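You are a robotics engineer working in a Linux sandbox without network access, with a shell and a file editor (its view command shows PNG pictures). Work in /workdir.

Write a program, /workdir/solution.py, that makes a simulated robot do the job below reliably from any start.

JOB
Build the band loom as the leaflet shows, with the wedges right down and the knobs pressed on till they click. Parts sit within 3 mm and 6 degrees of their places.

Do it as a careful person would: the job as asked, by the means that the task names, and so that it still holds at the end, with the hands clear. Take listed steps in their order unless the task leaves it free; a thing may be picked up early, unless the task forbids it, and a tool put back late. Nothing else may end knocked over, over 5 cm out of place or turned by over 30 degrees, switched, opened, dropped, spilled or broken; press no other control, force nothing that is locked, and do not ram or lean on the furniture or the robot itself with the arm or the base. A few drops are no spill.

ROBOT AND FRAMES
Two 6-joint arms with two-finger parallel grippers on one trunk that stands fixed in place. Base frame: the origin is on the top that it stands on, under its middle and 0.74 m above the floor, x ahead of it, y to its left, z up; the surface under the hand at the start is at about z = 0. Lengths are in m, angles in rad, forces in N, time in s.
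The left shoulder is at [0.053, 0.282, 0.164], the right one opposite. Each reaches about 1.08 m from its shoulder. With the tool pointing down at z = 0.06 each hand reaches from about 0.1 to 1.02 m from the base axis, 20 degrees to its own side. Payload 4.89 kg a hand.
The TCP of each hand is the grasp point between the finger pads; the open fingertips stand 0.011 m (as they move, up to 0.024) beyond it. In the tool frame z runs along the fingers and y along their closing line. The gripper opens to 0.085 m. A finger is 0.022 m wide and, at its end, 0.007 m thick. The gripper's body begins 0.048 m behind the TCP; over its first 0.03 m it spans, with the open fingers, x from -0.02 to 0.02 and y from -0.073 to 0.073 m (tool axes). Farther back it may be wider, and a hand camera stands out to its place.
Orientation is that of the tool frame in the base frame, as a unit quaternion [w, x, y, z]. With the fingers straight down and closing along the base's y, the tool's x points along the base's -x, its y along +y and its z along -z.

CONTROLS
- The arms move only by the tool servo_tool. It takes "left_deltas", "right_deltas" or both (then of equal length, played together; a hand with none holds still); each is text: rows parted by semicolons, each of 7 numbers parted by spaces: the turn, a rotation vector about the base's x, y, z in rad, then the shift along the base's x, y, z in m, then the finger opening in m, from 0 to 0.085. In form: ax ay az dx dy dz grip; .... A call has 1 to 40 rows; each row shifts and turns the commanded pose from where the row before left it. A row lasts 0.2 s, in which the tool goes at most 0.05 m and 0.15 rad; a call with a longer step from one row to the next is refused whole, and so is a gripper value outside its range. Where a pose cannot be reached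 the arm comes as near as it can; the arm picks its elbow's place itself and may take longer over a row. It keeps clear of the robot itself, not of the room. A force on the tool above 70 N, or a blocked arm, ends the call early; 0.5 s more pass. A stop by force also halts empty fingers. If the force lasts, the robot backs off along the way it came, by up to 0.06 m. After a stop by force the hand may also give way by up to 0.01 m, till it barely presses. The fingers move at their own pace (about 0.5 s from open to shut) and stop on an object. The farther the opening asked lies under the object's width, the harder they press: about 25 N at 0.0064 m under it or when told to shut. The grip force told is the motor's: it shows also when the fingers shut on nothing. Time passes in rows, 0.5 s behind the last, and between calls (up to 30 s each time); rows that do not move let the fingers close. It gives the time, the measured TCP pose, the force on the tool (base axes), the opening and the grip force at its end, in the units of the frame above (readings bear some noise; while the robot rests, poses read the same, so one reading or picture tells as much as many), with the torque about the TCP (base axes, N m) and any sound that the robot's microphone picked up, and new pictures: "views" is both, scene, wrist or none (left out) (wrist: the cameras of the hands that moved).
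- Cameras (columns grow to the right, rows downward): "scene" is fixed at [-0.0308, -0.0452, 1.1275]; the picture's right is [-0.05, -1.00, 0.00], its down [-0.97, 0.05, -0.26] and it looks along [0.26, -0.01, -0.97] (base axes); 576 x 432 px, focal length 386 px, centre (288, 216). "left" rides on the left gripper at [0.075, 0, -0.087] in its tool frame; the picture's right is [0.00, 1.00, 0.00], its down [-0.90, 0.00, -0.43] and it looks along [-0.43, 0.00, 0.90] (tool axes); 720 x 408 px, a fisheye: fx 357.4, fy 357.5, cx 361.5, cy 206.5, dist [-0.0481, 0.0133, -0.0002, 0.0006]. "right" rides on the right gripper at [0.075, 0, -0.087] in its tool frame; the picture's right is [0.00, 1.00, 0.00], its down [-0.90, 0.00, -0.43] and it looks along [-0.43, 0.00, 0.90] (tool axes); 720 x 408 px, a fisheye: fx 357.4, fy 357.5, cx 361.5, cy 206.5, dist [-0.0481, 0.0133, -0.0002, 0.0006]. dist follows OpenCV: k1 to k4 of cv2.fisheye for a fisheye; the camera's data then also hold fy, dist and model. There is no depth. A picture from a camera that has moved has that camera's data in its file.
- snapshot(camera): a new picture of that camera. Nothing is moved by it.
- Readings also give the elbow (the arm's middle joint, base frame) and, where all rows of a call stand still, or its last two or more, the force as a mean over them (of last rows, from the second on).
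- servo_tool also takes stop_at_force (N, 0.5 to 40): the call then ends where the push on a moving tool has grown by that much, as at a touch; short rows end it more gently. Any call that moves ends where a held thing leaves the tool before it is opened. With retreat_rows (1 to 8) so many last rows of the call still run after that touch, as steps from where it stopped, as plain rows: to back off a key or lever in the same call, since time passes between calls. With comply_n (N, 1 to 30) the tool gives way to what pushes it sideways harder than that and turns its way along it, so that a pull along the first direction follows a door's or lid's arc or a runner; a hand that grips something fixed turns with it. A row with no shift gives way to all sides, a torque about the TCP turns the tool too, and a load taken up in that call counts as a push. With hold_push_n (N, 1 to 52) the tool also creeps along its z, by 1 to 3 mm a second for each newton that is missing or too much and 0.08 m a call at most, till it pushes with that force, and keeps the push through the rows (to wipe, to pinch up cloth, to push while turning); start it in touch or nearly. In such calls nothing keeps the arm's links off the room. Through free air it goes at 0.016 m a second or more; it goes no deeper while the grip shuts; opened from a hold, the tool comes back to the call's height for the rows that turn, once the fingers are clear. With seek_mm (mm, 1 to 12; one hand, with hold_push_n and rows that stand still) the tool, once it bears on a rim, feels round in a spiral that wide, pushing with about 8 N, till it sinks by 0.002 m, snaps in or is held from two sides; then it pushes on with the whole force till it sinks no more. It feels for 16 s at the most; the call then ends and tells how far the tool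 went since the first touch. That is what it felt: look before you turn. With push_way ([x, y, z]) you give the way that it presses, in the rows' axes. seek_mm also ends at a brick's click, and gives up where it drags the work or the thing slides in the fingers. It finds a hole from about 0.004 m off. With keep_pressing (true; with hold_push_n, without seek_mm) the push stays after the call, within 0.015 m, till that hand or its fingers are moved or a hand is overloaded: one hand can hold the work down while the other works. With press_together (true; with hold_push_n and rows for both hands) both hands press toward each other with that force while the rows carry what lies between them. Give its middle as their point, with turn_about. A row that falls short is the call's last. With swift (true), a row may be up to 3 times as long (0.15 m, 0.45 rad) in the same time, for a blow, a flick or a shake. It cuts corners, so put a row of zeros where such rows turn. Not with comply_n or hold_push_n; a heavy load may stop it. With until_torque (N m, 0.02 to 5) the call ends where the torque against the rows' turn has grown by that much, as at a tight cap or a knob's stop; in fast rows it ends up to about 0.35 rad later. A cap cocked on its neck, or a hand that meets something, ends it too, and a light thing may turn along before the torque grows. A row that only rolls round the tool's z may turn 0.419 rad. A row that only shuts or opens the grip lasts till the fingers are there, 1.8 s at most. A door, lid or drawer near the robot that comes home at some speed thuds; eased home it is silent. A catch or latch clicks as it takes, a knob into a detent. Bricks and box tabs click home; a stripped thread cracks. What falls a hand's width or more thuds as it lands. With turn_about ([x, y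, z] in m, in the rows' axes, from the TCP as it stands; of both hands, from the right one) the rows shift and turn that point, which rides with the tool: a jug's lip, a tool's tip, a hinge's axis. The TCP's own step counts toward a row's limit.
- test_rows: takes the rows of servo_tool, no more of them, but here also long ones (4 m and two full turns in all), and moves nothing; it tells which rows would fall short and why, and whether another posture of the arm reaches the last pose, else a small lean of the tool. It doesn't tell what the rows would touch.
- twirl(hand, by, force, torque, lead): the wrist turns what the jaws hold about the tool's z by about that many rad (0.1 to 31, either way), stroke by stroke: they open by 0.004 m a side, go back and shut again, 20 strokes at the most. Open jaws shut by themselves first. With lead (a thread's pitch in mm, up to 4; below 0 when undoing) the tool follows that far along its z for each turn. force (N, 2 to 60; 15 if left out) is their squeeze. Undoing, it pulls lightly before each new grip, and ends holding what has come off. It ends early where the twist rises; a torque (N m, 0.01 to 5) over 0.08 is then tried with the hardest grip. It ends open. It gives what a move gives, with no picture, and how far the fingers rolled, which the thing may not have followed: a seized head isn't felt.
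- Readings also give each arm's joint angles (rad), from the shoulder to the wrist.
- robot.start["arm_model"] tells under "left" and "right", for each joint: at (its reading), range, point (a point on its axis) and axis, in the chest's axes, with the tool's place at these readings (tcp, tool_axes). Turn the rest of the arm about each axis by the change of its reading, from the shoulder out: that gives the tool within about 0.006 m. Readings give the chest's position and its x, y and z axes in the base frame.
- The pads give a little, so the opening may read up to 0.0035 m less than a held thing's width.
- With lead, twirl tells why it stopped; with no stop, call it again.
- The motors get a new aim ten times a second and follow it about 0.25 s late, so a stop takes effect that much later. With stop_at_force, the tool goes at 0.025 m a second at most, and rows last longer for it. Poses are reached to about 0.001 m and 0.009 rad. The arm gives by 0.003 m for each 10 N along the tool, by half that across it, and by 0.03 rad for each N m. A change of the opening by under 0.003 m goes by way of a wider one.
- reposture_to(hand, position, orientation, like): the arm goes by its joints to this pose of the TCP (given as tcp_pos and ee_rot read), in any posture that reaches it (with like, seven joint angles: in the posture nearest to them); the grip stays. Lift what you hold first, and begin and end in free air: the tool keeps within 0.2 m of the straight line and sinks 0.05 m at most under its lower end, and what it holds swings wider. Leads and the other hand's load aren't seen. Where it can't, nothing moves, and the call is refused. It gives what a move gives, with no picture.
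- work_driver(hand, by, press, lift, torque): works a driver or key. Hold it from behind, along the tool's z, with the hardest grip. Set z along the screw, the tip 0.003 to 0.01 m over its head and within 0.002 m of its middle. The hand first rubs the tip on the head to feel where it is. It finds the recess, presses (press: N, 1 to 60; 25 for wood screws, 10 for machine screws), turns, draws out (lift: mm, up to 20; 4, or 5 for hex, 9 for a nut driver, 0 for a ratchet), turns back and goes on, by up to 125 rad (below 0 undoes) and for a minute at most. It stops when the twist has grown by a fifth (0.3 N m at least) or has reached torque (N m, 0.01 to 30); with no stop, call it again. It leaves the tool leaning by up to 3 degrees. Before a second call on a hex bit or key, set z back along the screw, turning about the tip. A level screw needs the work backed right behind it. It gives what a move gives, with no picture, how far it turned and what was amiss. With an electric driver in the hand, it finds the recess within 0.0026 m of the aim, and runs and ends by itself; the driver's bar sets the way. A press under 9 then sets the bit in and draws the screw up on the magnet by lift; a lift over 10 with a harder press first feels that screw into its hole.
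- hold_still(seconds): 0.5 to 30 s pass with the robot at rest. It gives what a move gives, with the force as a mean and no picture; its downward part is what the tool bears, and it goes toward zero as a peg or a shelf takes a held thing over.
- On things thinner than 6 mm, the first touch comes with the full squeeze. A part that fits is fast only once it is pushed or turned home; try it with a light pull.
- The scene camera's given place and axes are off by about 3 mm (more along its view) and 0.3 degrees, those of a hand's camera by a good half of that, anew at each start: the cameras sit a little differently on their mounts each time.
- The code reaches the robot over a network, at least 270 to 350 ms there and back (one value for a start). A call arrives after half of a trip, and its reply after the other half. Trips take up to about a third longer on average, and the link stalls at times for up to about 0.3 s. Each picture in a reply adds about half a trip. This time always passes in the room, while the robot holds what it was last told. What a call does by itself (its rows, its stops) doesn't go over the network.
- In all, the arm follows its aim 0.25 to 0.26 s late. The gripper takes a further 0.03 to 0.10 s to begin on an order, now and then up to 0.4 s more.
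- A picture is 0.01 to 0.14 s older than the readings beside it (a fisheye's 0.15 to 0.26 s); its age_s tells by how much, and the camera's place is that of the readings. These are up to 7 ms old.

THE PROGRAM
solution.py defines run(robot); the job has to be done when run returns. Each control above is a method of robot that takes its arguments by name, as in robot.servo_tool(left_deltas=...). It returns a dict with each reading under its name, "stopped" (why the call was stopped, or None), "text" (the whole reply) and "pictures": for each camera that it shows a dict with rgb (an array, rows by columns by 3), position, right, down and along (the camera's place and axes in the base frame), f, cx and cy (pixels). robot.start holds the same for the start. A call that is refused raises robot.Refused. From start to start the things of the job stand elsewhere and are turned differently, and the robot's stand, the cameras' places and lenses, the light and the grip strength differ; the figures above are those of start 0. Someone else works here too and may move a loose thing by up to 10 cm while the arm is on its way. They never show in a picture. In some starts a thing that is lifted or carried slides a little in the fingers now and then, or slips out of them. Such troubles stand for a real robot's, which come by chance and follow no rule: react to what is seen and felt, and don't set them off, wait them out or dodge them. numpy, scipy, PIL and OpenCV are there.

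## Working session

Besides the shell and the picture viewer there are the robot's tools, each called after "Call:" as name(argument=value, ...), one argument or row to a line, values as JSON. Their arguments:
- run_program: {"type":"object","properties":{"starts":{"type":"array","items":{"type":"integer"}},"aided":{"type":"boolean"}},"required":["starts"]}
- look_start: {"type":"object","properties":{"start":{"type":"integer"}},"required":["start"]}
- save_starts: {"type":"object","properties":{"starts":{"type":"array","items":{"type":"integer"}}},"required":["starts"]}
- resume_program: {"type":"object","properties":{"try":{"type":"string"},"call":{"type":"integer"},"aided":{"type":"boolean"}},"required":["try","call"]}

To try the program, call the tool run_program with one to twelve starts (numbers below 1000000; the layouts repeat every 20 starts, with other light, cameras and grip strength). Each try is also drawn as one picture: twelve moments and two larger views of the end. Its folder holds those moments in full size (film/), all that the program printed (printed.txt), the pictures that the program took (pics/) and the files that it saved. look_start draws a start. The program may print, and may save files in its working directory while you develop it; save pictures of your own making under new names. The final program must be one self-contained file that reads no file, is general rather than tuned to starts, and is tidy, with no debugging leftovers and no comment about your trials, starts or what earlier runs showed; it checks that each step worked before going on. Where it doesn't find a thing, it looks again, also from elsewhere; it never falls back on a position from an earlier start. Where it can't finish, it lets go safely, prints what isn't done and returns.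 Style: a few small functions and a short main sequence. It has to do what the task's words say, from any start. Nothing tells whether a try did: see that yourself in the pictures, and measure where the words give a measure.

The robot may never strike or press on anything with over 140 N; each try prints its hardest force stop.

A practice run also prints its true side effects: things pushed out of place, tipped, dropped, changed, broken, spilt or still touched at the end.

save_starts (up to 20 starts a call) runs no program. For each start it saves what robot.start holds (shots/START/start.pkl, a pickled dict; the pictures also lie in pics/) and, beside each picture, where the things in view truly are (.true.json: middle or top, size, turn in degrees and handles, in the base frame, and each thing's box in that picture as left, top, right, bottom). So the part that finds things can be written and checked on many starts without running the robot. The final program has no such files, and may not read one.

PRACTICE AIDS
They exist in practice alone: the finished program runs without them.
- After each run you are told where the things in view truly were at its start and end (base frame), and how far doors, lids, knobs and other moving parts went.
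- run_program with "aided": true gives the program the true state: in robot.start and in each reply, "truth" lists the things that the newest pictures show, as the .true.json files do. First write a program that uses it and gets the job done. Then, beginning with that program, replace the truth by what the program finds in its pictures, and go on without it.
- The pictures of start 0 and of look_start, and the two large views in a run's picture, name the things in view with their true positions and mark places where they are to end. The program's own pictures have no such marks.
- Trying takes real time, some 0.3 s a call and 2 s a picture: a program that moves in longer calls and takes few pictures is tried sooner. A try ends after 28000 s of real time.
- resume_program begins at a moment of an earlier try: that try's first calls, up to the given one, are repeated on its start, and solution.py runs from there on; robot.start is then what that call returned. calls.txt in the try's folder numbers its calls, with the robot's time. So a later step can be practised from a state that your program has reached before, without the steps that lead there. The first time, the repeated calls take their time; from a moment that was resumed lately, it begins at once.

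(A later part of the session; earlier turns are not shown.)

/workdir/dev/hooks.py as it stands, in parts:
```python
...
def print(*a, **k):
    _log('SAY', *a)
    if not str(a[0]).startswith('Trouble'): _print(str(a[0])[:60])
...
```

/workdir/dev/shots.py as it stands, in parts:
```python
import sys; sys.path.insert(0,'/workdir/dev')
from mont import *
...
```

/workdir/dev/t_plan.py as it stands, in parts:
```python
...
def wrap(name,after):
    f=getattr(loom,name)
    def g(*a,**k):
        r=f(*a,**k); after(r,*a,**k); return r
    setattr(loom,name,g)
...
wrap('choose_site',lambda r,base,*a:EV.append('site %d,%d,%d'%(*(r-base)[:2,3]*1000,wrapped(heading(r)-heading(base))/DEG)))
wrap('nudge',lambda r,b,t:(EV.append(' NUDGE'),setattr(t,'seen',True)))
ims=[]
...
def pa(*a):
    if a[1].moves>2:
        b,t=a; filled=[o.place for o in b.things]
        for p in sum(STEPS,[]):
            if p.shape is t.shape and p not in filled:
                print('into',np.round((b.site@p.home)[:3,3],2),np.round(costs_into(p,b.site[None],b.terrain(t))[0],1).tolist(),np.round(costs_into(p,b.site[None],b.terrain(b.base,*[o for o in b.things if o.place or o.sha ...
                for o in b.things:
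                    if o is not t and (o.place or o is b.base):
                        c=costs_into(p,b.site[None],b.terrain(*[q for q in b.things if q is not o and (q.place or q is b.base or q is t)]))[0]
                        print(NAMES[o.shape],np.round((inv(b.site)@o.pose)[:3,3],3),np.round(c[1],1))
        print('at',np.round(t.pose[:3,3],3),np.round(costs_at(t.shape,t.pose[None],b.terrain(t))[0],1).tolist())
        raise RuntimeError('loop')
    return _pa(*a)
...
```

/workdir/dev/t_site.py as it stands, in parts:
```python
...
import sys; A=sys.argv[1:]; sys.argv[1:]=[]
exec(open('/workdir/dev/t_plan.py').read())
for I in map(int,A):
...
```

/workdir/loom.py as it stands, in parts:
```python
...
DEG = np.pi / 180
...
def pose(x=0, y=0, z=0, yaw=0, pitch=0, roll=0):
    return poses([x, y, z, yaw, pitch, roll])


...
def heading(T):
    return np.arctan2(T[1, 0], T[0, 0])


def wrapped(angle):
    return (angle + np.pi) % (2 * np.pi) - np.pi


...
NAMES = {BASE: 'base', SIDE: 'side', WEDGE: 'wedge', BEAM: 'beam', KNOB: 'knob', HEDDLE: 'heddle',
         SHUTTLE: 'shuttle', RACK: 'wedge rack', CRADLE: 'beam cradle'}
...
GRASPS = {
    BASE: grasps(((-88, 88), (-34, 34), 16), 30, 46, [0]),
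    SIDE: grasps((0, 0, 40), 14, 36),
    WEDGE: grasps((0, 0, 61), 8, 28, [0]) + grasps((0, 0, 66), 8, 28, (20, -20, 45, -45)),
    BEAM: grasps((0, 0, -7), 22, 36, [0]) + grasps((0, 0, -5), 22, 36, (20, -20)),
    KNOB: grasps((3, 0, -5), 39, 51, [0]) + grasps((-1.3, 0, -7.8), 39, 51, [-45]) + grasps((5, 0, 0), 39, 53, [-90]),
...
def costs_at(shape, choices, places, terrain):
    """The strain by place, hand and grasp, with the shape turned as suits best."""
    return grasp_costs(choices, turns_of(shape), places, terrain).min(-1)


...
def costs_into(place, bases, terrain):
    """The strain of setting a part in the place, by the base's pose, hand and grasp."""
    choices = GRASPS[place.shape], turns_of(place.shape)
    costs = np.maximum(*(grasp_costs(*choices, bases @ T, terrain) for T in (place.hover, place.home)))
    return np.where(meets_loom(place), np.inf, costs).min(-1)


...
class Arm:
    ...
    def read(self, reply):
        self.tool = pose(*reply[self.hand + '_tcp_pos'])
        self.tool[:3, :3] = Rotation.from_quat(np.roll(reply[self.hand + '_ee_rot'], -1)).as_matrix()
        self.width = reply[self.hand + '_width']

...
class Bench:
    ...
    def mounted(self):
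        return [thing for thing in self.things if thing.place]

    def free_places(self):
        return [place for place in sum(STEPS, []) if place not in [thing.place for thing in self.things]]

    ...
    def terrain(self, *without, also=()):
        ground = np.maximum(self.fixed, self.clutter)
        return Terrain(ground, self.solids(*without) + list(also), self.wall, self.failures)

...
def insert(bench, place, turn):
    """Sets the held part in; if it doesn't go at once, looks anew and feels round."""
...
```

```bash
cd /workdir; cat src/g_plan.py src/j_job.py
```

```text
# ---------------------------------------------------------------- how the parts are held and where they belong

Grasp = namedtuple('Grasp', 'tool width opening')
Plan = namedtuple('Plan', 'cost hand grasp source_turn target_turn')


def grasps(tips, width, opening, leans=(0, 20, -20), yaw=0, roll=0):
    """Grasps in a part's frame, with the fingertips at tips (mm; one or more values for each axis),
    leaning (degrees) about their closing line."""
    frames = [pose(*np.multiply(tip, MM), yaw * DEG, 0, roll * DEG) @ pose(pitch=lean * DEG)
              for tip in itertools.product(*map(np.atleast_1d, tips)) for lean in leans]
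    return [Grasp(frame @ flip @ DOWN @ pose(z=-finger_tip(width * MM)), width * MM, opening * MM)
            for frame in frames for flip in HALF_TURNS]


GRASPS = {
    BASE: grasps(((-88, 88), (-34, 34), 16), 30, 46, [0]),
    SIDE: grasps((0, 0, 40), 14, 36),
    WEDGE: grasps((0, 0, 61), 8, 28, [0]) + grasps((0, 0, 66), 8, 28, (20, -20, 45, -45)),
    BEAM: grasps((0, 0, -7), 22, 36, [0]) + grasps((0, 0, -5), 22, 36, (20, -20)),
    KNOB: grasps((3, 0, -5), 39, 51, [0]) + grasps((-1.3, 0, -7.8), 39, 51, [-45]) + grasps((5, 0, 0), 39, 53, [-90]),
    HEDDLE: grasps((0, 0, 67), 12, 32),
    SHUTTLE: grasps((0, 0, 14), 11, 22, (0, 20, -20, 40, -40))}
SPARES = {  # to fetch a part from where there is no room for those
    SIDE: grasps(((-32, 32, -75, 75), 0, 48), 14, 24, (0, 25, -25)),
    WEDGE: grasps((-3, 0, (14, 40, 66)), 8, 18, (90, 65, 115)),
    BEAM: grasps(((-45, 0, 45), 0, -3), 22, 31, (0, 30, -30)) + grasps(((-78, 78), 0, -6), 12, 22, [0]),
    KNOB: grasps((0, 0, 0), 39, 46, (-20, -65)),
    HEDDLE: grasps(((-35, 0, 35), 0, 72), 12, 22, (0, 30, -30)),
    SHUTTLE: (grasps(((-45, -22, 0, 22, 45), 0, (14, 18.5)), 11, 19, (0, 25, -25))
              + grasps(((-74, 74), 0, 15), 6, 14, (0, 25, -25)))}
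TOPPLED = {  # near an end, to pass it to the other hand
    SIDE: grasps(((-45, 45, -75, 75), 2, 33), 66, 80, roll=90),
    WEDGE: grasps((0, -2.5, (32, 41)), 18, 28, [90], 90) + grasps((0, 1, 36), 18, 28, (70, 110), 90),
    HEDDLE: grasps(((-77, 77), 3, 15), 30, 42, roll=90),
    SHUTTLE: grasps(((-45, 45, -73, 73), 3, 13.3), 26, 38, roll=90)}
PRESSES = [grasp._replace(tool=pose(yaw=yaw * DEG) @ grasp.tool) for yaw in range(0, 360, 40)  # with shut fingers
           for grasp in grasps((0, 0, 0), 0, 0, [0])[:1] + grasps((-9.5, 0, 5.5), 0, 0, [30])]
HANDLES = {KNOB: grasps((12, 0, -3), 39, 49, [0]) + grasps((6, 0, -7), 39, 49, (-25, -45)),  # to slide a part by
           HEDDLE: GRASPS[HEDDLE], SHUTTLE: GRASPS[SHUTTLE]}
PINCHES = {y: grasps((84.5, y * 67.5, 44), 30, 58, [0], 90) for y in (-1, 1)}  # of a knob against its side
TURNS = {BASE: HALF_TURNS[:1], BEAM: HALF_TURNS[:1],  # the turns that leave a shape the same
         KNOB: np.array([flip @ pose(roll=roll * DEG) for flip in HALF_TURNS for roll in range(0, 360, 20)])}


def turns_of(shape):
    return TURNS.get(shape, HALF_TURNS)


class Place:
    """Where a part belongs in the base's frame (mm, degrees), how far out and up from there it begins to go
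    in (entry) and is looked at before (hover), and after what lead a part that slides on has caught.
    The stages are its home and the poses in which it may get stuck on its way there."""

    def __init__(self, shape, x, y, z, yaw, entry, hover, lead=0):
        self.shape, self.home, self.lead = shape, pose(x * MM, y * MM, z * MM, yaw * DEG), lead * MM
        self.entry, self.hover = (pose(np.sign(x) * out * MM, 0, up * MM) @ self.home for out, up in (entry, hover))
        self.way = unit(self.home[:3, 3] - self.entry[:3, 3])
        self.overshoot = (1 if shape is KNOB else 3) * MM
        depth = norm(self.home - self.entry) - 5 * MM
        self.stages = np.array([pose(*-share * depth * self.way) @ self.home @ pose(pitch=tilt * depth / 0.145)
                                for share, tilt in ((0, 0), (0.5, 0), (1, 0), (0.5, 1), (0.5, -1))])


STEPS = [[Place(SIDE, x, 0, 0, 90, (41.5, 1), (56, 8), 14) for x in (-72.6, 72.6)],
         [Place(WEDGE, x, y, 10, 90, (0, 25), (6, 34)) for x in (-84, 84) for y in (-34, 34)],
         [Place(BEAM, 0, y, 52, 0, (0, 26), (0, 35)) for y in (-92, 92)],
         [Place(KNOB, 92.7, y, 52, 0, (20, 0), (30, 0), 9) for y in (-92, 92)],
         [Place(HEDDLE, 0, 0, 40, 0, (0, 31), (0, 39))],
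         [Place(SHUTTLE, 0, -62, 47.6, 0, (0, 24), (0, 32))]]
SITE = Shape(block(-144, 144, -114, 114, 0, 66))  # the room that the building takes
SHOULDER_SWEEP = 0.235  # nearer to an arm's foot, the wedges could get in the way of its turning shoulder


@lru_cache
def loom_with(places):
    """The shape of the base with parts in those places."""
    parts = [(BASE, pose())] + [(place.shape, place.home) for place in places]
    firm = BASE, SIDE, WEDGE
    return joined([part for part in parts if part[0] in firm], [part for part in parts if part[0] not in firm])


def grasp_costs(choices, turns, places, terrain):
    """The strain by place, hand, grasp and turn."""
    turned = (places[:, None] @ turns).reshape(-1, 4, 4)
    costs = [[strain(hand, turned @ grasp.tool, grasp.opening, terrain) for grasp in choices] for hand in HANDS]
    return np.reshape(costs, (2, len(choices), len(places), len(turns))).transpose(2, 0, 1, 3)


def costs_at(shape, choices, places, terrain):
    """The strain by place, hand and grasp, with the shape turned as suits best."""
    return grasp_costs(choices, turns_of(shape), places, terrain).min(-1)


@lru_cache
def meets_loom(place):
    """By grasp and turn, whether the hand at the place would meet the parts of the steps before."""
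    base, earlier = pose(0.3), itertools.takewhile(lambda step: place not in step, STEPS)
    terrain = Terrain(0, [(BASE, base)] + [(other.shape, base @ other.home) for step in earlier for other in step])
    homes = base @ place.home @ turns_of(place.shape)
    return np.array([terrain.lifts(apply(homes @ grasp.tool, hand_hull(grasp.opening)))[:, 0] > -2 * MM
                     for grasp in GRASPS[place.shape]])


def costs_into(place, bases, terrain):
    """The strain of setting a part in the place, by the base's pose, hand and grasp."""
    choices = GRASPS[place.shape], turns_of(place.shape)
    costs = np.maximum(*(grasp_costs(*choices, bases @ T, terrain) for T in (place.hover, place.home)))
    return np.where(meets_loom(place), np.inf, costs).min(-1)


def plan_move(shape, source, targets, terrain, choices=None, hands=HANDS):
    """The best of the hands and grasps to take the shape from the source through the targets."""
    turns, choices = turns_of(shape), choices or GRASPS[shape]
    costs = grasp_costs(choices, turns, np.array([source, *targets]), terrain)
    plans = []
    for (h, hand), (g, grasp) in itertools.product(enumerate(HANDS), enumerate(choices)):
        first, last = (links_of(hand, T @ turns @ grasp.tool)[1] for T in (source, targets[-1]))
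        total = costs[0, h, g][:, None] + costs[1:, h, g].max(0) + 0.5 * np.abs(first[:, None] - last)
        a, b = np.unravel_index(total.argmin(), total.shape)
        plans.append(Plan(total[a, b], hand, grasp, turns[a], turns[b]))
    return min((plan for plan in plans if plan.hand in hands), key=lambda plan: plan.cost)


def overlaps(shape, T, other, places, margin=8 * MM):
    """For each of the other's places, whether the shape at T stands within the margin of it."""
    points = apply(inv(places) @ T, shape.outline)
    points[..., 2] = other.middle[2]
    return inside(points, np.array([[other.low, other.high]]), margin).any(-1)


def free_spot(shape, choices, first, onward, near, terrain):
    """A spot on the table near a point that suits the costs (by hand and grasp) of the first pick, made
    with one of the choices, and of the onward move."""
    numbers = RANDOM.uniform([0.1, -0.8, 0, -np.pi, 0, 0], [0.52, 0.6, 0, np.pi, 0, 0], (15000, 6))
    numbers[:, [2, 4, 5]] = RANDOM.choice(STANDS[shape], len(numbers))
    spots = poses(numbers)
    crowded = terrain.lifts(apply(spots, shape.outline) * [1, 1, 0]) > 0
    costs = 8 * norm(spots[:, :2, 3] - near[:2], axis=1) + crowded @ [100, 100, 5, 2]
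    some = np.union1d(*(np.argsort(costs + RANDOM.uniform(0, luck, len(costs)))[:250] for luck in (3, 60)))
    down, up = (costs_at(shape, these, spots[some], terrain) for these in (choices, GRASPS[shape]))
    costs = (costs[some] + (first + down).min((1, 2)) + np.minimum((up + onward).min((1, 2)), 20)
             + np.minimum(up, 10).mean((1, 2)))
    if costs.min() > 100:
        raise Trouble(f'there is no way to move the {NAMES[shape]}')
    return spots[some[costs.argmin()]]


def best_slide(shape, T, terrain):
    """The shift along the table, with nothing in its way, after which the shape is easiest to grip."""
    shifts = lattice((-0.06, -0.06, 0), (0.06, 0.06, 0), 0.02)
    shifts = shifts[norm(shifts, axis=1) > 0.03]
    ways = apply(T, shape.outline) + np.linspace(0.2 * shifts, shifts, 5, axis=1)[:, :, None]
    slides = poses(np.c_[shifts, 0 * shifts])
    costs = costs_at(shape, GRASPS[shape] + SPARES[shape] + TOPPLED.get(shape, []), slides @ T, terrain).min((1, 2))
    blocked = (terrain.lifts(ways) > 0).mean(1) @ [200, 4, 2, 1]
    return slides[np.argmin(np.minimum(costs, 20) + blocked + 20 * norm(shifts, axis=1))]


def drag_path(start, sites, count=8):
    """The base's poses on the straight way to each of the sites."""
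    ends = np.array([[*T[:3, 3], heading(start) + wrapped(heading(T) - heading(start)), 0, 0] for T in [start, *sites]])
    return poses(np.linspace(ends[0], ends[1:], count, axis=1))


def room_costs(base, sites, loose, terrain):
    """For each site, what it costs to drag the base there and to clear the way and the room."""
    swept, shifts = drag_path(base, sites)[:, 1:], np.abs(sites - base)[:, :2]
    dragged = shifts.max((1, 2)) > 1e-6
    costs = 1.5 * dragged + 15 * norm(shifts[..., 3], axis=1) + 1.7 * norm(shifts[..., 0], axis=1)
    costs += (terrain.lifts(apply(sites, SITE.outline[::2]) * [1, 1, 0]) > 0) @ [100, 20, 2, 1]
    costs += 100 * (terrain.lifts(apply(swept, BASE.outline[::3]) * [1, 1, 0])[..., 1] > 0).any(1)
    wedges = apply(sites, np.array([place.home[:3, 3] for place in STEPS[1]]))
    costs += 1000 * np.maximum(SHOULDER_SWEEP - off_feet(wedges).min(1), 0)
    for shape, T in loose:
        in_way = overlaps(shape, T, BASE, swept).any(1) & dragged
        costs += np.maximum(in_way * (4 if shape is SIDE else 2), overlaps(shape, T, SITE, sites))
    return costs


def work_costs(sites, sources, terrain):
    """For each site, the strain of all the steps there."""
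    costs = [grasp_costs(pinches, TURNS[BASE], sites, terrain).min((1, 2, 3)) for pinches in PINCHES.values()]
    for step in STEPS:
        shape = step[0].shape
        first = costs_at(shape, GRASPS[shape], np.array([T for kind, T in sources if kind is shape]), terrain).min(0)
        first = np.minimum(first, 8) + 8 * np.isinf(first).all(1, keepdims=True)  # with a new grip, or hand
        costs += [(costs_into(place, sites, terrain) + (shape is not KNOB) * first).min((1, 2)) for place in step]
    return 0.5 * np.minimum(costs, 100).sum(0)


def choose_site(base, loose, sources, terrain):
    """Where the base is best built on: near where it is, with room and reach for every step and few of
    the loose things in the way. The terrain holds neither them nor the base."""
    def score(numbers):
        return -room_costs(base, poses(numbers), loose, terrain) - work_costs(poses(numbers), sources, terrain)

    spread = np.array([0.06, 0.09, 0, 0.9, 0, 0])
    numbers = np.tile([*base[:3, 3], heading(base), 0, 0], (4000, 1))
    numbers[1:] += RANDOM.normal(size=(3999, 6)) * spread
    costs = np.concatenate([room_costs(base, poses(some), loose, terrain) for some in np.split(numbers, 8)])
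    numbers = numbers[np.union1d(np.argsort(costs + RANDOM.uniform(0, 20, len(costs)))[:160], 0)]
    return pose(*climb(score, numbers[np.argsort(-score(numbers))[:4]], spread / 6, rounds=3, tries=10)[0])


# ---------------------------------------------------------------- handling a part

WIGGLES = [(0, 1.4 * DEG), (2.2 * MM, 2.1 * DEG), (-2.2 * MM, 2.1 * DEG)]  # shift and swing
MEETINGS = {hand: pose(0.33, 0, 0.17, roll=45 * DEG * side) for hand, side in HANDS.items()}  # to pass a part on


def attend(bench, thing):
    """Makes the thing the one in work. The hands don't go for what has not been seen."""
    bench.focus = thing
    if not thing.seen:
        raise Trouble(f'the {NAMES[thing.shape]} is not to be seen')


def approach(bench, thing, way, freedom=None):
    """Brings the arm before its grasp of the thing, looks whether that is there, and aims anew."""
    arm, grasp = bench.arm, bench.arm.grasp
    arm.opening = grasp.opening
    bench.travel(pose(*-HOVER * way) @ thing.pose @ grasp.tool)
    if not bench.refit(thing, [arm.view()], freedom=freedom):
        raise Trouble(f'the {NAMES[thing.shape]} is not where it was')
    arm.follow([pose(*-0.8 * HOVER * way) @ thing.pose @ grasp.tool])


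def take(bench, thing, way, freedom=None):
    """Goes to the thing along the way and grips it with the arm's grasp."""
    arm, name = bench.arm, NAMES[thing.shape]
    bench.failures.append(thing.pose @ arm.grasp.tool)  # till it has worked
    approach(bench, thing, way, freedom)
    if arm.push(0.8 * HOVER * way, 5 * MM) > 4.5 * MM:
        raise Trouble(f'the fingers met something on their way to the {name}')
    arm.grip(0)
    if abs(arm.width - arm.grasp.width + 1 * MM) > 4 * MM:
        raise Trouble(f'the grip missed the {name}')
    bench.failures.pop()
    arm.hold(thing)


def pick(bench, thing, plan):
    """Takes the thing from above as planned."""
    attend(bench, thing)
    if not np.isfinite(plan.cost):
        raise Trouble(f'there is no way to move the {NAMES[thing.shape]}')
    thing.pose = thing.pose @ plan.source_turn
    bench.use(plan.hand).grasp = plan.grasp
    take(bench, thing, -way_out(thing.pose @ plan.grasp.tool))
    if thing in bench.loose():
        draw_out(bench)


def draw_out(bench):
    """Draws the held part back out of a place that it is partly in, or from under what hangs over it."""
    arm, thing, base = bench.arm, bench.arm.held, bench.base.pose
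    for place in bench.free_places():
        back = (place.entry - inv(base) @ thing.pose)[:3, 3]
        if place.shape is thing.shape and 0 < -back @ place.way < 0.05 and norm(np.cross(back, place.way)) < 6 * MM:
            return arm.follow([pose(*base[:3, :3] @ place.way * (back @ place.way)) @ arm.tool], 0.005)
    points, terrain = apply(thing.pose, thing.shape.edges[:, :3]), Terrain(0, bench.solids(thing))
    points[:, 2] = points[:, 2].max()
    shifts = lattice((-0.04, -0.04, 0), (0.04, 0.04, 0), 5 * MM)
    covered = terrain.lifts(points + shifts[:, None])[:, :2] > 8 * MM
    if terrain.lifts(points)[0] > 8 * MM:
        arm.push(shifts[np.argmin(covered.sum(1) + norm(shifts, axis=1))], 3 * MM)

< truncated lines 269-342 >
...pose) @ pose(*top) @ plan.grasp.tool)
    approach(bench, thing, -UP)
    if arm.push(-(0.8 * HOVER + 8 * MM) * UP, 2 * MM, 3) > 16 * MM:
        raise Trouble(f'the fingers met something on their way to the {NAMES[shape]}')
    arm.send(arm.twists([slide @ arm.aim], 4 * MM), hold_push_n=3, push_way=[0, 0, -1])
    arm.release()
    thing.pose, thing.seen = slide @ thing.pose, False
    bench.look_again(thing, thing.pose)


def put_aside(bench, thing):
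    """Moves the thing to a free spot where it can be taken well."""
    attend(bench, thing)
    shape, terrain, thing.moves = thing.shape, bench.terrain(thing), thing.moves + 1
    if thing.moves > 8:
        raise Trouble(f'no good spot was found for the {NAMES[shape]}')
    for choices, limit in (GRASPS[shape], 8), (GRASPS[shape] + SPARES[shape], np.inf):
        first = costs_at(shape, choices, thing.pose[None], terrain)[0]
        if first.min() < limit:
            spot = spot_for(bench, thing, choices, first)
            plan = plan_move(shape, thing.pose, [spot], terrain, choices)
            pick(bench, thing, plan)
            return set_down(bench, spot @ plan.target_turn)
    plans = [plan_move(shape, thing.pose, [MEETINGS[hand]], terrain, TOPPLED[shape], [hand])
             for hand in HANDS if shape in TOPPLED]
    for plan in sorted(plans, key=lambda plan: plan.cost):
        if np.isfinite(plan.cost):
            return stand_up(bench, thing, plan, MEETINGS[plan.hand])
    nudge(bench, thing)


def in_the_way(bench, shape, places):
    """The loose parts that stand where the shape would at one of the places."""
    return [thing for thing in bench.loose() if overlaps(thing.shape, thing.pose, shape, np.array(places)).any()]


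def drag(bench, path):
    """Drags the base along as much of the path as one grasp allows."""
    base, terrain = bench.base, bench.terrain(bench.base)
    plan = plan_move(BASE, base.pose, path, terrain)
    if not np.isfinite(plan.cost) and len(path) > 2:
        return drag(bench, path[:-1])
    pick(bench, base, plan)
    bench.arm.follow(list(path @ plan.grasp.tool), 0.008)
    bench.arm.release()
    base.pose = path[-1]
    if not bench.refit(base, [bench.arm.view()]):
        raise Trouble('the base did not follow the hand')


def make_room(bench):
    """Drags the base to where the loom can be built, if it isn't there, and clears its way first."""
    base, loose = bench.base, bench.all(SIDE) + bench.all(KNOB)
    bench.site = choose_site(base.pose, [(thing.shape, thing.pose) for thing in loose], bench.solids(),
                             bench.terrain(base, *loose))
    for _ in range(3):
        shift, angle = deviation(BASE, base.pose, bench.site)
        if norm(shift) > 8 * MM or angle > 4 * DEG:
            path = drag_path(base.pose, [bench.site])[0]
            for thing in in_the_way(bench, BASE, path):
                put_aside(bench, thing)
            drag(bench, path)
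    bench.has_room = True


# ---------------------------------------------------------------- putting a part in its place

PROBES = np.array([(0, 0), (0, 0), (1, 0), (-1, 0), (0, 1), (0, -1), (2, 0), (-2, 0), (0, 2), (0, -2)]) * MM


def look_in_hand(bench, view):
    """Measures how the held thing sits between the fingers."""
    arm, thing = bench.arm, bench.arm.held
    freedom = freedom_of([0.5, 2, 0.5], [1.5, 0.4, 2.5], arm.tool, thing.pose[:3, 3] - arm.tool[:3, 3])
    found = fit(thing.shape, thing.pose, [view], bench.solids(thing), freedom)
    if found.quality > FAIR_FIT:
        thing.pose, arm.offset = found.pose, inv(arm.tool) @ found.pose


def yarn_shift(T, view):
    """How far the shuttle is from T along its length, by its yarn's colour in the view; 0 if too little to tell."""
    shifts = np.arange(-130, 131) * MM
    pixels = view.project(apply(T, np.outer(shifts, [1, 0, 0]) + 22 * MM * UP))
    yarn = (sample(view.colours[TEAL], pixels) / 255 - 0.4) * view.shows(pixels)
    shift = shifts[np.argmax(np.convolve(yarn, np.ones(119), 'same') - 50 * np.abs(shifts))]
    return shift if 3 * MM < abs(shift) < 50 * MM else 0


def loom_frame(bench, place, view):
    """Where the base is according to the parts that carry the place, as the view shows them."""
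    if not bench.refit(bench.base, [view]):
        raise Trouble('the loom is not where it was')
    if place.shape in (SIDE, WEDGE):
        return bench.base.pose
    y, notches = place.home[1, 3], []
    for side in sorted(bench.all(SIDE), key=lambda side: side.place.home[0, 3]):
        found = fit(SIDE, side.pose, [view], bench.solids(side), freedom_of([0, 0, 0.2], [0.6, 0.4, 0], side.pose))
        notches.append(apply(found.pose if found.quality > GOOD_FIT else side.pose, np.array([[y, 0, 0]]))[0])
    a, b = notches
    return pose(*(a + b)[:2] / 2, 0, np.arctan2(*(b - a)[1::-1])) @ pose(y=-y)


def stand_on_table(bench):
    """Lowers the held side till its foot lies flat on the table, and sees how it sits in the hand. Gives the view."""
    arm, side = bench.arm, bench.arm.held
    if arm.push(-14 * MM * UP, 2 * MM) < 1.5 * MM:
        raise Trouble('the side did not meet the table')
    view, T = arm.view(), pose(*side.pose[:2, 3], 0, heading(side.pose))
    starts = [T @ pose(x * MM) for x in sorted(range(-40, 41, 4), key=abs)]
    found = best_fit(SIDE, starts, [view], bench.solids(side), freedom_of([0, 0, 0.3], [2, 0.4, 0], T), SURE_FIT)
    side.pose = found.pose if found.quality > FAIR_FIT else T
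    arm.offset = arm.first_offset = inv(arm.tool) @ side.pose
    return view


def catches(bench, place, way):
    """Starts the held part on its tenons or stub. A miss meets no force, for the loom is light, but shifts it."""
    before = bench.base.pose @ place.home
    bench.arm.push(way * place.lead, 2 * MM)
    seen = bench.refit(bench.base, [bench.arm.view()])
    return seen and (bench.base.pose @ place.home - before)[:3, 3] @ way < place.lead / 3.5


def slides_home(bench, place, way):
    """Slides the held part on to its tenons or stub, harder if it sticks at the very end."""
    if not catches(bench, place, way):
        return False
    short = short_of(bench.arm, bench.base.pose @ place.home, way, 5, place.overshoot)
    if 1 * MM < short < 9 * MM:
        short = short_of(bench.arm, bench.base.pose @ place.home, way, 8, place.overshoot)
    return short < 2 * MM


def goes_in(bench, frame, place, turn, probe):
    """Sets the held part in from the place's entry, off its middle by the probe; tells whether it went home."""
    arm, way = bench.arm, frame[:3, :3] @ place.way
    entry = pose(*probe[0] * frame[:3, 1] + probe[1] * np.cross(way, frame[:3, 1])) @ frame @ place.entry @ turn
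    arm.bring(entry)
    if slides_home(bench, place, way) if place.lead else sinks_home(arm, frame @ place.home, WIGGLES):
        return True
    arm.bring(entry)
    return False


def insert(bench, place, turn):
    """Sets the held part in; if it doesn't go at once, looks anew and feels round."""
    arm = bench.arm
    for tries, probe in enumerate(PROBES if place.lead else PROBES[:3]):
        view = stand_on_table(bench) if place.shape is SIDE else arm.view()
        if place.shape is SHUTTLE:
            arm.first_offset = arm.first_offset @ pose(yarn_shift(arm.tool @ arm.first_offset, view))
        arm.offset, arm.held.pose = arm.first_offset, arm.tool @ arm.first_offset
        if place.shape is KNOB or tries % 2 and not place.lead:
            look_in_hand(bench, view)
        if goes_in(bench, loom_frame(bench, place, view), place, turn, probe):
            return
    raise Trouble(f'the {NAMES[place.shape]} does not go in')


def sits(bench, thing, place, views):
    """Whether the views show the thing in the place, not stuck on its way; one view alone tells less exactly."""
    alone = len(views) == 1
    thing.place, thing.pose = None, bench.base.pose @ place.home
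    if thing.shape is SHUTTLE and abs(np.median([yarn_shift(thing.pose, view) for view in views])) > 8 * MM:
        return False
    freedom = [0.7 if alone else 2] * 3, (2, 2, 1 if alone else 2)
    seen = bench.refit(thing, views, freedom=freedom, starts=bench.base.pose @ place.stages)
    return seen and bench.seat(thing, place, alone * 1)


def choose_move(bench, places):
    """The best loose part for one of the places, that place, the plan, and what must be moved first."""
    shape, base, options = places[0].shape, bench.base.pose, []
    for thing, place in itertools.product([thing for thing in bench.loose() if thing.shape is shape], places):
        targets = [base @ place.hover, base @ place.home]
        blockers = [other for other in in_the_way(bench, shape, targets) if other is not thing and shape is SIDE]
        plan = plan_move(shape, thing.pose, targets, bench.terrain(thing, *blockers))
        cost = (min(plan.cost, 50) + 10 * len(blockers) + 10 * norm((thing.pose - targets[0])[:3, 3])
                + (plan.hand != bench.arm.hand) + 200 * (not thing.seen) - 100 * (thing is bench.focus))
        options.append((cost, thing, place, plan, blockers))
    _, thing, place, plan, blockers = min(options, key=lambda option: option[0])
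    if shape is SIDE:
        blockers += [other for other in in_the_way(bench, SITE, [base]) if other.shape is KNOB and other.moves < 2]
    return thing, place, plan, blockers + [thing] * int(plan.cost > 12 + 10 * thing.moves)


def mount(bench, places):
    """Puts a loose part in one of the places, or first moves one from where it hinders or is hard to take."""
    bench.site = bench.base.pose
    thing, place, plan, to_move = choose_move(bench, places)
    if to_move:
        return put_aside(bench, to_move[0])
    pick(bench, thing, plan)
    thing.clicked = False
    bench.travel(bench.base.pose @ place.hover @ plan.target_turn @ inv(bench.arm.offset))
    insert(bench, place, plan.target_turn)
    bench.arm.release()
    view = bench.arm.view()
    if not (bench.refit(bench.base, [view]) and sits(bench, thing, place, [view])):
        raise Trouble(f'the {NAMES[thing.shape]} does not sit in its place')


def click_knob(bench, knob):
    """Pinches the knob against the side till it clicks."""
    bench.focus, pinches = knob, PINCHES[np.sign(knob.place.home[1, 3])]
    costs = grasp_costs(pinches, TURNS[BASE], bench.base.pose[None], bench.terrain(knob, *bench.all(BEAM)))
    costs = costs[0, :, :, 0] + [[hand != bench.arm.hand] for hand in HANDS]
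    if not np.isfinite(costs.min()):
        raise Trouble('there is no way to pinch the knob')
    h, g = np.unravel_index(costs.argmin(), costs.shape)
    arm = bench.use(list(HANDS)[h])
    arm.grasp, arm.opening = pinches[g], pinches[g].opening
    bench.travel(raised(bench.base.pose @ arm.grasp.tool, HOVER))
    if arm.push(-HOVER * UP, 5 * MM) > 4.5 * MM:
        raise Trouble('the fingers met something on their way to the knob')
    heard = any('snap' in reply['text'] for reply in (arm.grip(0), arm.send(STILL * 3)))
    knob.clicked = heard or abs(arm.width - arm.grasp.width) < 1 * MM
    arm.release()
    bench.refit(bench.base, [arm.view()])
    if not knob.clicked:
        knob.place = None
        raise Trouble('the knob did not click')


# ---------------------------------------------------------------- the job

MAX_TROUBLES = 16


def inspect(bench):
    """Looks at the loom from three sides; a part that doesn't sit counts as loose again."""
    views = bench.look_around(bench.base.pose[:3, 3], 0.3, 3)
    if not (views and bench.refit(bench.base, views)):
        raise Trouble('the loom is not where it was')
    for thing in bench.mounted():
        if not sits(bench, thing, thing.place, views):
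            bench.focus = thing
            raise Trouble(f'the {NAMES[thing.shape]} does not sit in its place')


def centre(bench, thing):
    """Slides a mounted part along the loom to the middle of its play, if there is room; a knob takes its beam along."""
    plan = plan_move(thing.shape, thing.pose, [thing.pose], bench.terrain(thing), HANDLES[thing.shape])
    if np.isfinite(plan.cost):
        pick(bench, thing, plan)
        bench.arm.follow([pose(*-thing.shift * bench.base.pose[:3, 0]) @ bench.arm.tool])
        bench.arm.release()


def true_up(bench):
    """Inspects the loom and centres the parts that have play, till all sit right."""
    for limit in (1.4 * MM, 2 * MM, 2.8 * MM):
        inspect(bench)
        askew = [thing for thing in bench.mounted() if thing.shape in HANDLES and abs(thing.shift) > limit]
        if not askew:
            return
        for thing in askew:
            centre(bench, thing)
    raise Trouble('a part does not stay in the middle of its place')


def free_hand(bench):
    """Puts what the hand holds back where it came from or, if that failed before, on a free spot."""
    arm = bench.arm
    if arm.held in bench.loose():
        draw_out(bench)
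        source, arm.source, arm.offset = arm.source, None, arm.first_offset
        lay_down(bench) if source is None else set_down(bench, source, WIGGLES)
    elif arm.grasp:
        arm.release()


def take_stock(bench):
    """Finds out where things are after a trouble."""
    free_hand(bench)
    thing = bench.focus
    thing.seen = bool(thing.place)
    bench.look_again(thing, thing.pose)
    if not thing.seen and thing.guess is not None:
        bench.look_again(thing, thing.guess)
    if not (thing.seen and bench.base.seen):
        bench.locate(Volume(sum(bench.survey(0.03).values(), [])), [bench.base] + bench.loose())
    for thing, place in itertools.product(bench.loose(), bench.free_places()):
        if thing.seen and thing.shape is place.shape:
            bench.seat(thing, place)
    bench.has_room = bool(bench.mounted())


def build(bench):
    """Does what is left of the leaflet's steps, in their order."""
    if not bench.has_room:
        make_room(bench)
    while True:
        for knob in bench.all(KNOB):
            if knob.place and not knob.clicked:
                click_knob(bench, knob)
        free = bench.free_places()
        if not free:
            return true_up(bench)
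        mount(bench, [place for place in free if place.shape is free[0].shape])


def attempt(bench, *steps):
    """Takes the steps; tells whether all of them worked."""
    try:
        for step in steps:
            step(bench)
    except (Trouble, bench.robot.Refused) as trouble:
        print(f'Trouble: {trouble}.')
        return False
    return True


def run(robot):
    bench = Bench(robot)
    done = any(attempt(bench, take_stock if bench.explored else Bench.explore, build) for _ in range(MAX_TROUBLES))
    if not attempt(bench, free_hand):
        attempt(bench, lambda bench: bench.arm.release())
    attempt(bench, Bench.park)
    missing = [f'{NAMES[place.shape]} not in place' for place in bench.free_places()]
    missing += ['knob not clicked' for knob in bench.all(KNOB) if knob.place and not knob.clicked]
    print('The loom is built.' if done else f'Not done: {", ".join(missing) or "the last check"}.')
```

```bash
cd /workdir; sleep 120; grep -B22 -A2 "TypeError" o1.txt | cut -c1-330 | tail -16; echo; grep -A2 "TypeError" o2.txt | cut -c1-400; grep -c " calls " o1.txt o2.txt; sed -n '/^def set_down/,/^def nudge/p' src/j_job.py
```

```text
base [0. 0. 0.] [inf inf inf inf inf inf]
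knob [0.093 0.092 0.052] [inf inf inf inf inf inf]
wedge [0.084 0.034 0.01 ] [inf inf inf inf inf inf]
wedge [ 0.084 -0.034  0.01 ] [inf inf inf inf inf inf]
wedge [-0.084  0.034  0.01 ] [inf inf inf inf inf inf]
wedge [-0.084 -0.034  0.01 ] [inf inf inf inf inf inf]
side [-0.073  0.     0.   ] [inf inf inf inf inf inf]
side [0.073 0.    0.   ] [inf inf inf inf inf inf]
beam [0.    0.092 0.052] [inf inf inf inf inf inf]
beam [ 0.    -0.092  0.052] [inf inf inf inf inf inf]
_plan.py", line 88, in pa
    print('at',np.round(t.pose[:3,3],3),np.round(costs_at(t.shape,t.pose[None],b.terrain(t))[0],1).tolist())
                                                 ~~~~~~~~^^^^^^^^^^^^^^^^^^^^^^^^^^^^^^^^^^^
TypeError: costs_at() missing 1 required positional argument: 'terrain'

538 L18 w307 site 33,-36,1 Lba Lsi^40 Lsi^40 Lwe^83 Lwe^84 Lwe^86 Lwe^85 Lbe^96 Lbe^111 Rkn/45^30* Rkn^85 Lkn^27* Rkn^35* Rkn^35* | 136 calls 1185 rows 42s

TypeError: costs_at() missing 1 required positional argument: 'terrain'

568 L8 w282 site 4,45,32 Rkn^34* Rba Rsi/20^9 Rsi/20^36 Rwe^82 Rwe^84 Rwe^87 Rwe^105 Rbe/20^87 Rbe/20^42* Rbe^47* Rbe^27* | 106 calls 910 rows 20s
o1.txt:48
o2.txt:50
def set_down(bench, T, wiggles=()):
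    """Carries the held thing to T, lowers it till it touches and lets go."""
    arm, thing = bench.arm, bench.arm.held
    bench.travel(raised(T @ inv(arm.offset), 28 * MM))
    if not sinks_home(arm, T, wiggles):
        raise Trouble(f'the {NAMES[thing.shape]} met something on its way down')
    arm.release()
    thing.pose = T


def spot_for(bench, thing, choices, first):
    """A free spot outside the building's room, from where the thing can go on to its place."""
    shape, terrain = thing.shape, bench.terrain(thing)
    reserved = [(BASE, T) for T in drag_path(bench.base.pose, [bench.site])[0]] + [(SITE, bench.site)]
    onward = [costs_into(place, bench.site[None], terrain)[0] for place in bench.free_places() if place.shape is shape]
    return free_spot(shape, choices, first, np.min(onward, 0), thing.pose[:3, 3], bench.terrain(thing, also=reserved))


def lay_down(bench):
    """Sets what the hand holds down on a free spot."""
    arm, thing = bench.arm, bench.arm.held
    spot = spot_for(bench, thing, [arm.grasp], [[0 if hand == arm.hand else np.inf] for hand in HANDS])
    plan = plan_move(thing.shape, spot, [spot], bench.terrain(thing), [arm.grasp], [arm.hand])
    set_down(bench, spot @ plan.target_turn)


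def stand_up(bench, thing, plan, meeting):
    """Picks a toppled part up by an end, passes it to the other hand, and sets it down the right way."""
    pick(bench, thing, plan)
    giver, taker = bench.arm, bench.arms[OTHER[plan.hand]]
    bench.travel(meeting @ plan.target_turn @ inv(giver.offset))
    choices = GRASPS[WEDGE][-4:] if thing.shape is WEDGE else GRASPS[thing.shape][:2]
    second = plan_move(thing.shape, thing.pose, [thing.pose], bench.terrain(thing), choices, [taker.hand])
    bench.arm, taker.grasp, thing.pose = taker, second.grasp, thing.pose @ second.source_turn
    try:
        take(bench, thing, -thing.pose[:3, 2], ([1, 1, 3], [2, 2, 1]))
    finally:
        leaving = giver if taker.held else taker
        bench.arm = leaving
        leaving.release(-1.6 * leaving.tool[:3, 2])
        bench.use(OTHER[leaving.hand])
    taker.source = None
    lay_down(bench)


def nudge(bench, thing):
```

```bash
cd /workdir; pkill -f t_plan; python - <<'E'
import sys; sys.path.insert(0,'/workdir/dev'); from sub import *
s=open('dev/t_plan.py').read()
a=s.index("        b,t=a; filled"); b=s.index("        raise RuntimeError('loop')")
s=s[:a]+"""        b,t=a
        pickle.dump(dict(base=b.base.pose,site0=SITE0[0],things=[(NAMES.get(o.shape),o.pose,o.place is not None) for o in b.things],ter=b.terrain(t),t=(NAMES[t.shape],t.pose)),open('/tmp/loop%d.pkl'%SEED[0],'wb'))
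        print('drift',np.round((b.base.pose-SITE0[0])[:3,3]*1000),wrapped(heading(b.base.pose)-heading(SITE0[0]))/DEG, 'base',np.round(b.base.pose[:3,3],3),heading(b.base.pose)/DEG)
        for p in b.free_places():
            if p.shape is t.shape:
                for nm,S in (('now',b.base.pose),('site',SITE0[0])):
                    print(nm,'into',np.round((S@p.home)[:3,3],3),np.round(costs_into(p,S[None],b.terrain(t))[0],1).tolist(),np.round(costs_into(p,S[None],b.terrain(t,b.base,*b.mounted()))[0],1).tolist())
        print('at',np.round(t.pose[:3,3],3),np.round(costs_at(t.shape,GRASPS[t.shape],t.pose[None],b.terrain(t))[0],1).tolist())
"""+s[b:]
s=s.replace("wrap('nudge'","SITE0=[0]; wrap('choose_site',lambda r,*a:SITE0.__setitem__(0,r))\nwrap('nudge'")
open('dev/t_plan.py','w').write(s)
E
export OMP_NUM_THREADS=1; (V=1 python dev/t_plan.py 538 > /tmp/a.txt 2>&1 &  V=1 python dev/t_plan.py 568 > /tmp/b.txt 2>&1; wait); cat /tmp/a.txt /tmp/b.txt; sed -n '/^def ease/,/^def route/p' src/f_reach.py
```

```text
drift [-2. -1.  0.] -2.8601602621702695 base [0.242 0.092 0.   ] 177.99051995788608
now into [0.152 0.187 0.052] [[inf, inf, inf, inf, inf, inf], [inf, inf, inf, inf, inf, inf]] [[inf, inf, inf, inf, inf, inf], [inf, inf, inf, inf, inf, inf]]
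site into [0.149 0.183 0.052] [[6.3, 6.3, inf, inf, inf, inf], [inf, inf, inf, inf, inf, inf]] [[2.0, 2.0, inf, inf, inf, inf], [inf, inf, inf, inf, inf, inf]]
at [ 0.44  -0.026  0.008] [[inf, inf, 1.7, 2.1, 0.1, 0.1], [inf, inf, 1.6, 1.6, 0.0, 0.0]]
^^^^^^^^^^^^^^^^^^^^^^^^
  File "/workdir/dev/t_plan.py", line 47, in g
    r=f(*a,**k); after(r,*a,**k); return r
  File "/workdir/loom.py", line 1708, in mount
    return put_aside(bench, to_move[0])
  File "/workdir/dev/t_plan.py", line 89, in pa
    raise RuntimeError('loop')
RuntimeError: loop

538 L18 w307 site 33,-36,1(1.3) Lba(3.3)(3.3)(1.8)(1.8) Lsi^40(3.3) Lsi^40(3.9)(3.9)(4.2)(3.9)(3.5)(3.4)(3.8)(3.5)(2.8)(2.8)(3.1)(2.8)(2.0)(2.0)(2.4)(2.0) Lwe^83(3.9)(4.2)(3.9)(3.4)(3.8)(3.5)(2.8)(3.1)(2.8) Lwe^84(4.2)(3.9)(3.8)(3.5) Lwe^86(3.9) Lwe^85(3.4)(2.4)(3.7)(2.8) Lbe^96(3.7) Lbe^111(inf)(inf)(inf)(inf)(3.7) Rkn/45^30*(inf)(inf)(inf)(5.2) Rkn^85(inf)(0.1) Lkn^27*(inf)(0.1) Rkn^35*(inf)(0.0) Rkn^35*(inf) | 136 calls 1185 rows 45s
drift [-1. -0.  0.] 0.6384937125755737 base [ 0.298 -0.212  0.   ] -56.239247343261894
now into [ 0.222 -0.264  0.052] [[inf, inf, inf, inf, inf, inf], [inf, inf, inf, inf, inf, inf]] [[inf, inf, inf, inf, inf, inf], [inf, inf, inf, inf, inf, inf]]
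site into [ 0.222 -0.263  0.052] [[inf, inf, inf, inf, inf, inf], [inf, inf, inf, inf, 3.2, 3.2]] [[inf, inf, inf, inf, inf, inf], [inf, inf, inf, inf, 2.7, 2.7]]
at [ 0.298 -0.697  0.011] [[inf, inf, inf, inf, inf, inf], [0.0, 0.0, 1.8, 1.8, 0.7, 0.7]]
^^^^^^^^^^^^^^^^^^^^^^^^
  File "/workdir/dev/t_plan.py", line 47, in g
    r=f(*a,**k); after(r,*a,**k); return r
  File "/workdir/loom.py", line 1708, in mount
    return put_aside(bench, to_move[0])
  File "/workdir/dev/t_plan.py", line 89, in pa
    raise RuntimeError('loop')
RuntimeError: loop

568 L8 w282 site 4,45,32(0.1) Rkn^34*(0.3) Rba(5.5)(5.5)(3.3)(3.3) Rsi/20^9(5.5) Rsi/20^36(2.1)(1.8)(2.6)(1.8)(2.1)(1.8)(2.6)(1.8)(2.1)(1.8)(2.6)(1.8)(2.1)(1.8)(2.6)(1.8) Rwe^82(2.1)(2.6)(1.8)(2.1)(2.6)(1.8)(2.1)(2.6)(1.8) Rwe^84(2.6)(1.8)(2.6)(1.8) Rwe^87(2.6) Rwe^105(inf)(4.5)(inf)(4.5) Rbe/20^87(inf)(4.0) Rbe/20^42*(inf)(1.9) Rbe^47*(inf)(0.4) Rbe^27*(inf) | 106 calls 910 rows 33s
def ease(hand, tools, terrain):
    """The slack of the joints and of the arm's distance to itself, the parked arm, the pole, wall and terrain."""
    points, _, slack = links_of(hand, tools)
    inward = unit(points[:, 3] - points[:, 2])
    housing = points[:, 2:3] + HOUSING @ np.stack([inward, np.cross(UP, inward), UP + 0 * inward], 1)
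    housing[..., 2] += housing[..., 0] < 0.13  # nothing tall stands between the feet
    distances = [gap(points[:, 14:], points[:, :7]) - 0.125,
                 gap(points[:, 6:], links_of(OTHER[hand], parked(OTHER[hand])[None])[0]) - 0.14,
                 norm(points[..., :2], axis=-1).min(1) - 0.08,
                 2 * (points[:, 3:, 1].min(1) - terrain.wall - 0.065),
                 -terrain.lifts(points[:, 11:15, None] + BALL)[..., -1].max(1),
                 -5 * terrain.lifts(housing)[:, 1]]
    return np.minimum(slack, np.min(distances, 0) / 0.05)


def berth(hand, tools, hull):
    """The slack of the distance from the hand and its load (their hull) to the pole, the feet and the shoulder."""
    points, links = apply(tools, hull), links_of(hand, tools)[0]
    to_arm = np.minimum(gap(points, np.linspace(links[:, 2], links[:, 3], 3, axis=1)), off_feet(points).min(-1))
    return np.minimum((norm(points[..., :2], axis=-1).min(-1) - 0.035) / 0.02, (to_arm - 0.09) / 0.1)


def cells_of(points):
    return np.clip(((points[..., :2] - CORNER) / CELL).astype(np.int32), 0, np.int32(CELLS) - 1)


def heights_of(solids):
    heights = np.zeros(CELLS, np.float32)
    corners = [apply(T, lattice(*box, 1)) for shape, T in solids for box in shape.boxes]
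    for points in sorted(corners, key=lambda points: points[:, 2].max()):
        cv2.fillConvexPoly(heights, cv2.convexHull(cells_of(points)[:, ::-1].copy()), points[:, 2].max())
    return heights


def grown(heights, margin):
    size = 2 * round(margin / CELL) + 1
    return cv2.dilate(heights, cv2.getStructuringElement(cv2.MORPH_ELLIPSE, (size, size)))


def bare_table(views):
    """For each cell, whether any view shows the bare table there."""
    return np.any([sample(view.colours[TABLE] & view.open_pixels, view.project(FLOOR)) > 100 for view in views], 0)


def light_steps(views, axis):
    """For each cell, how much lighter the floor looks just beyond it along the axis than just before it."""
    total, count = np.zeros((2, *CELLS), np.float32)
    for view in views:
        pixels = view.project(FLOOR)
        shown, light = view.shows(pixels), sample(view.image, pixels)
        both = np.roll(shown, -3, axis) & np.roll(shown, 3, axis)
        steps = np.roll(light, -3, axis) - np.roll(light, 3, axis)
        total += np.clip(np.median([steps[..., 0], steps[..., 2], 0 * total], 0), -0.15, 0.15) * both  # in red and blue
        count += both
    return total / np.maximum(count, min(len(views), 2))


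def find_wall(views):
    """The y of the wall on the right: the step from the table to its light paint, all along what is in view."""
    x, y = FLOOR[:, 0, 0], FLOOR[0, :, 1]
    steps = -light_steps(views, 1)[(x > 0.2) & (x < 0.68)] * (y < -0.49)
    steps = steps.sum(0) / np.maximum(np.count_nonzero(steps, 0), 80)
    return y[steps >= 0.9 * steps.max()].max() + 5 * MM


def leaflet_heights(views, wall):
    """A height map of the two leaflets, which slope up from the longest steps from table to paper, and of the
    wall that they stand before."""
    rise = light_steps(views, 0) * (FLOOR[..., 1] > wall) * (FLOOR[..., 1] < 0.89)
    edge = lattice((0, -0.21, 0), (0, 0.21, 0), 10 * MM)
    starts = lattice((0.42, -0.5, 0, -0.3, 0, 0), (0.6, 0.9, 0, 0.3, 0, 0), [5 * MM, 0.05, 1, 0.025, 1, 1])
    heights = np.zeros(CELLS, np.float32)

    def score(numbers):
        points = apply(poses(numbers), edge)
        return rise[tuple(cells_of(points).T)].sum(0) / np.maximum((points[..., 1] < 0.89).sum(1), len(edge) / 2)

    for wall_height in 0.6, 0:
        best = pose(*climb(score, starts[np.argsort(-score(starts))[:5]], np.array([3 * MM, 0.03, 0, 0.015, 0, 0]))[0])
        behind, aside, _ = np.moveaxis(apply(inv(best), FLOOR), -1, 0)
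        heights[:] = np.maximum(heights, np.minimum((behind + 9 * MM) * 1.45, 0.27) * (np.abs(aside) < 0.25))
        heights += wall_height * (FLOOR[..., 0] > best[0, 3] + 0.2)
        starts = starts[np.abs(starts[:, 1] - best[1, 3]) > 0.4]
    return heights


class Terrain:
    """Height maps of the ground and the solids on it, grown by each of the margins; the wall's y; and the
    tool poses at which a grasp has failed."""

    def __init__(self, ground, solids, wall=-np.inf, failures=()):
        self.wall, self.failures = wall, np.reshape(failures, (-1, 4, 4))
        heights = np.maximum(ground, heights_of(solids))
        layers = np.dstack([grown(heights, margin) for margin in MARGINS]).reshape(-1, len(MARGINS))
        self.layers = np.maximum(layers + (layers > 0) * HEADROOM, 0).astype(np.float32)

    def lifts(self, points):
        """For each set of points, how far it must rise to clear the terrain by each margin."""
        cells = cells_of(points)
        return (self.layers.take(cells[..., 0] * CELLS[1] + cells[..., 1], 0) - points[..., 2:]).max(-2)


def strain(hand, tools, opening, terrain):
    """What it costs to have the hand at each pose: lean, reach, nearness to things, failures; inf where it can't."""
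    costs = np.full(len(tools), np.inf)
    lean, tilt = np.arccos(np.clip(-tools[:, 2, 2], -1, 1)), np.abs(tools[:, 2, 1])
    some = np.flatnonzero((lean < 62 * DEG) & (tilt < 0.75))
    slack = np.minimum(ease(hand, tools[some], terrain), ease(hand, raised(tools[some], HOVER), terrain))
    some, slack = some[slack > 0], slack[slack > 0]
    near = terrain.lifts(apply(tools[some], hand_hull(opening))) > 0
    across = np.maximum(-HANDS[hand] * tools[some, 1, 3], 0)
    failed = (norm((tools[some, None] - terrain.failures) * [0.1, 0.1, 0.1, 1], axis=(2, 3)) < 0.03).sum(1)
    total = 2 * lean[some] + 5 * tilt[some] + 2 * np.maximum(1 - slack, 0) + 3 * across + near @ [0, 3, 1, 0.5]
    costs[some] = np.where(near[:, 0], np.inf, total + 4 * failed ** 2)
    return costs


def bent_paths(hand, ends, hull, terrain, margin, bends, count, window=3):
    """For each bend, tool poses between the ends and just over the terrain, their slack, and the way's length."""
    first, last = np.c_[ends[:, :3, 3], links_of(hand, ends)[1],
                        Rotation.from_matrix((ends @ DOWN)[:, :3, :3]).as_euler('ZYX')[:, 1:]]
    share = np.linspace(0, 1, count)[:, None]
    numbers = first + share * (last - first) + np.zeros((len(bends), 1, 1))
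    numbers[..., :4] += np.sin(np.pi * share * [1, 2]) @ bends.reshape(-1, 2, 4)
    tools = poses(numbers) @ DOWN
    points = apply(tools, hull)
    over = points + (off_feet(points) < 0.1)[..., None] * UP  # the way leads round the arms' feet, not over them
    lift = np.maximum(terrain.lifts(over)[..., margin], 8 * MM - points[..., 2].min(-1))
    height = tools[..., 2, 3] + maximum_filter1d(np.maximum(lift, 0), window)
    tools[..., 2, 3] = np.minimum(np.maximum.accumulate(height, 1), np.maximum.accumulate(height[:, ::-1], 1)[:, ::-1])
    flat = tools.reshape(-1, 4, 4)
    slack = np.minimum(ease(hand, flat, terrain), berth(hand, flat, hull)).reshape(height.shape)
    return tools, slack, norm(np.diff(numbers, axis=1) * [1, 1, 1, 0.1, 0, 0], axis=-1).sum(1)


def route(hand, start, goal, hull, terrain, load):
```

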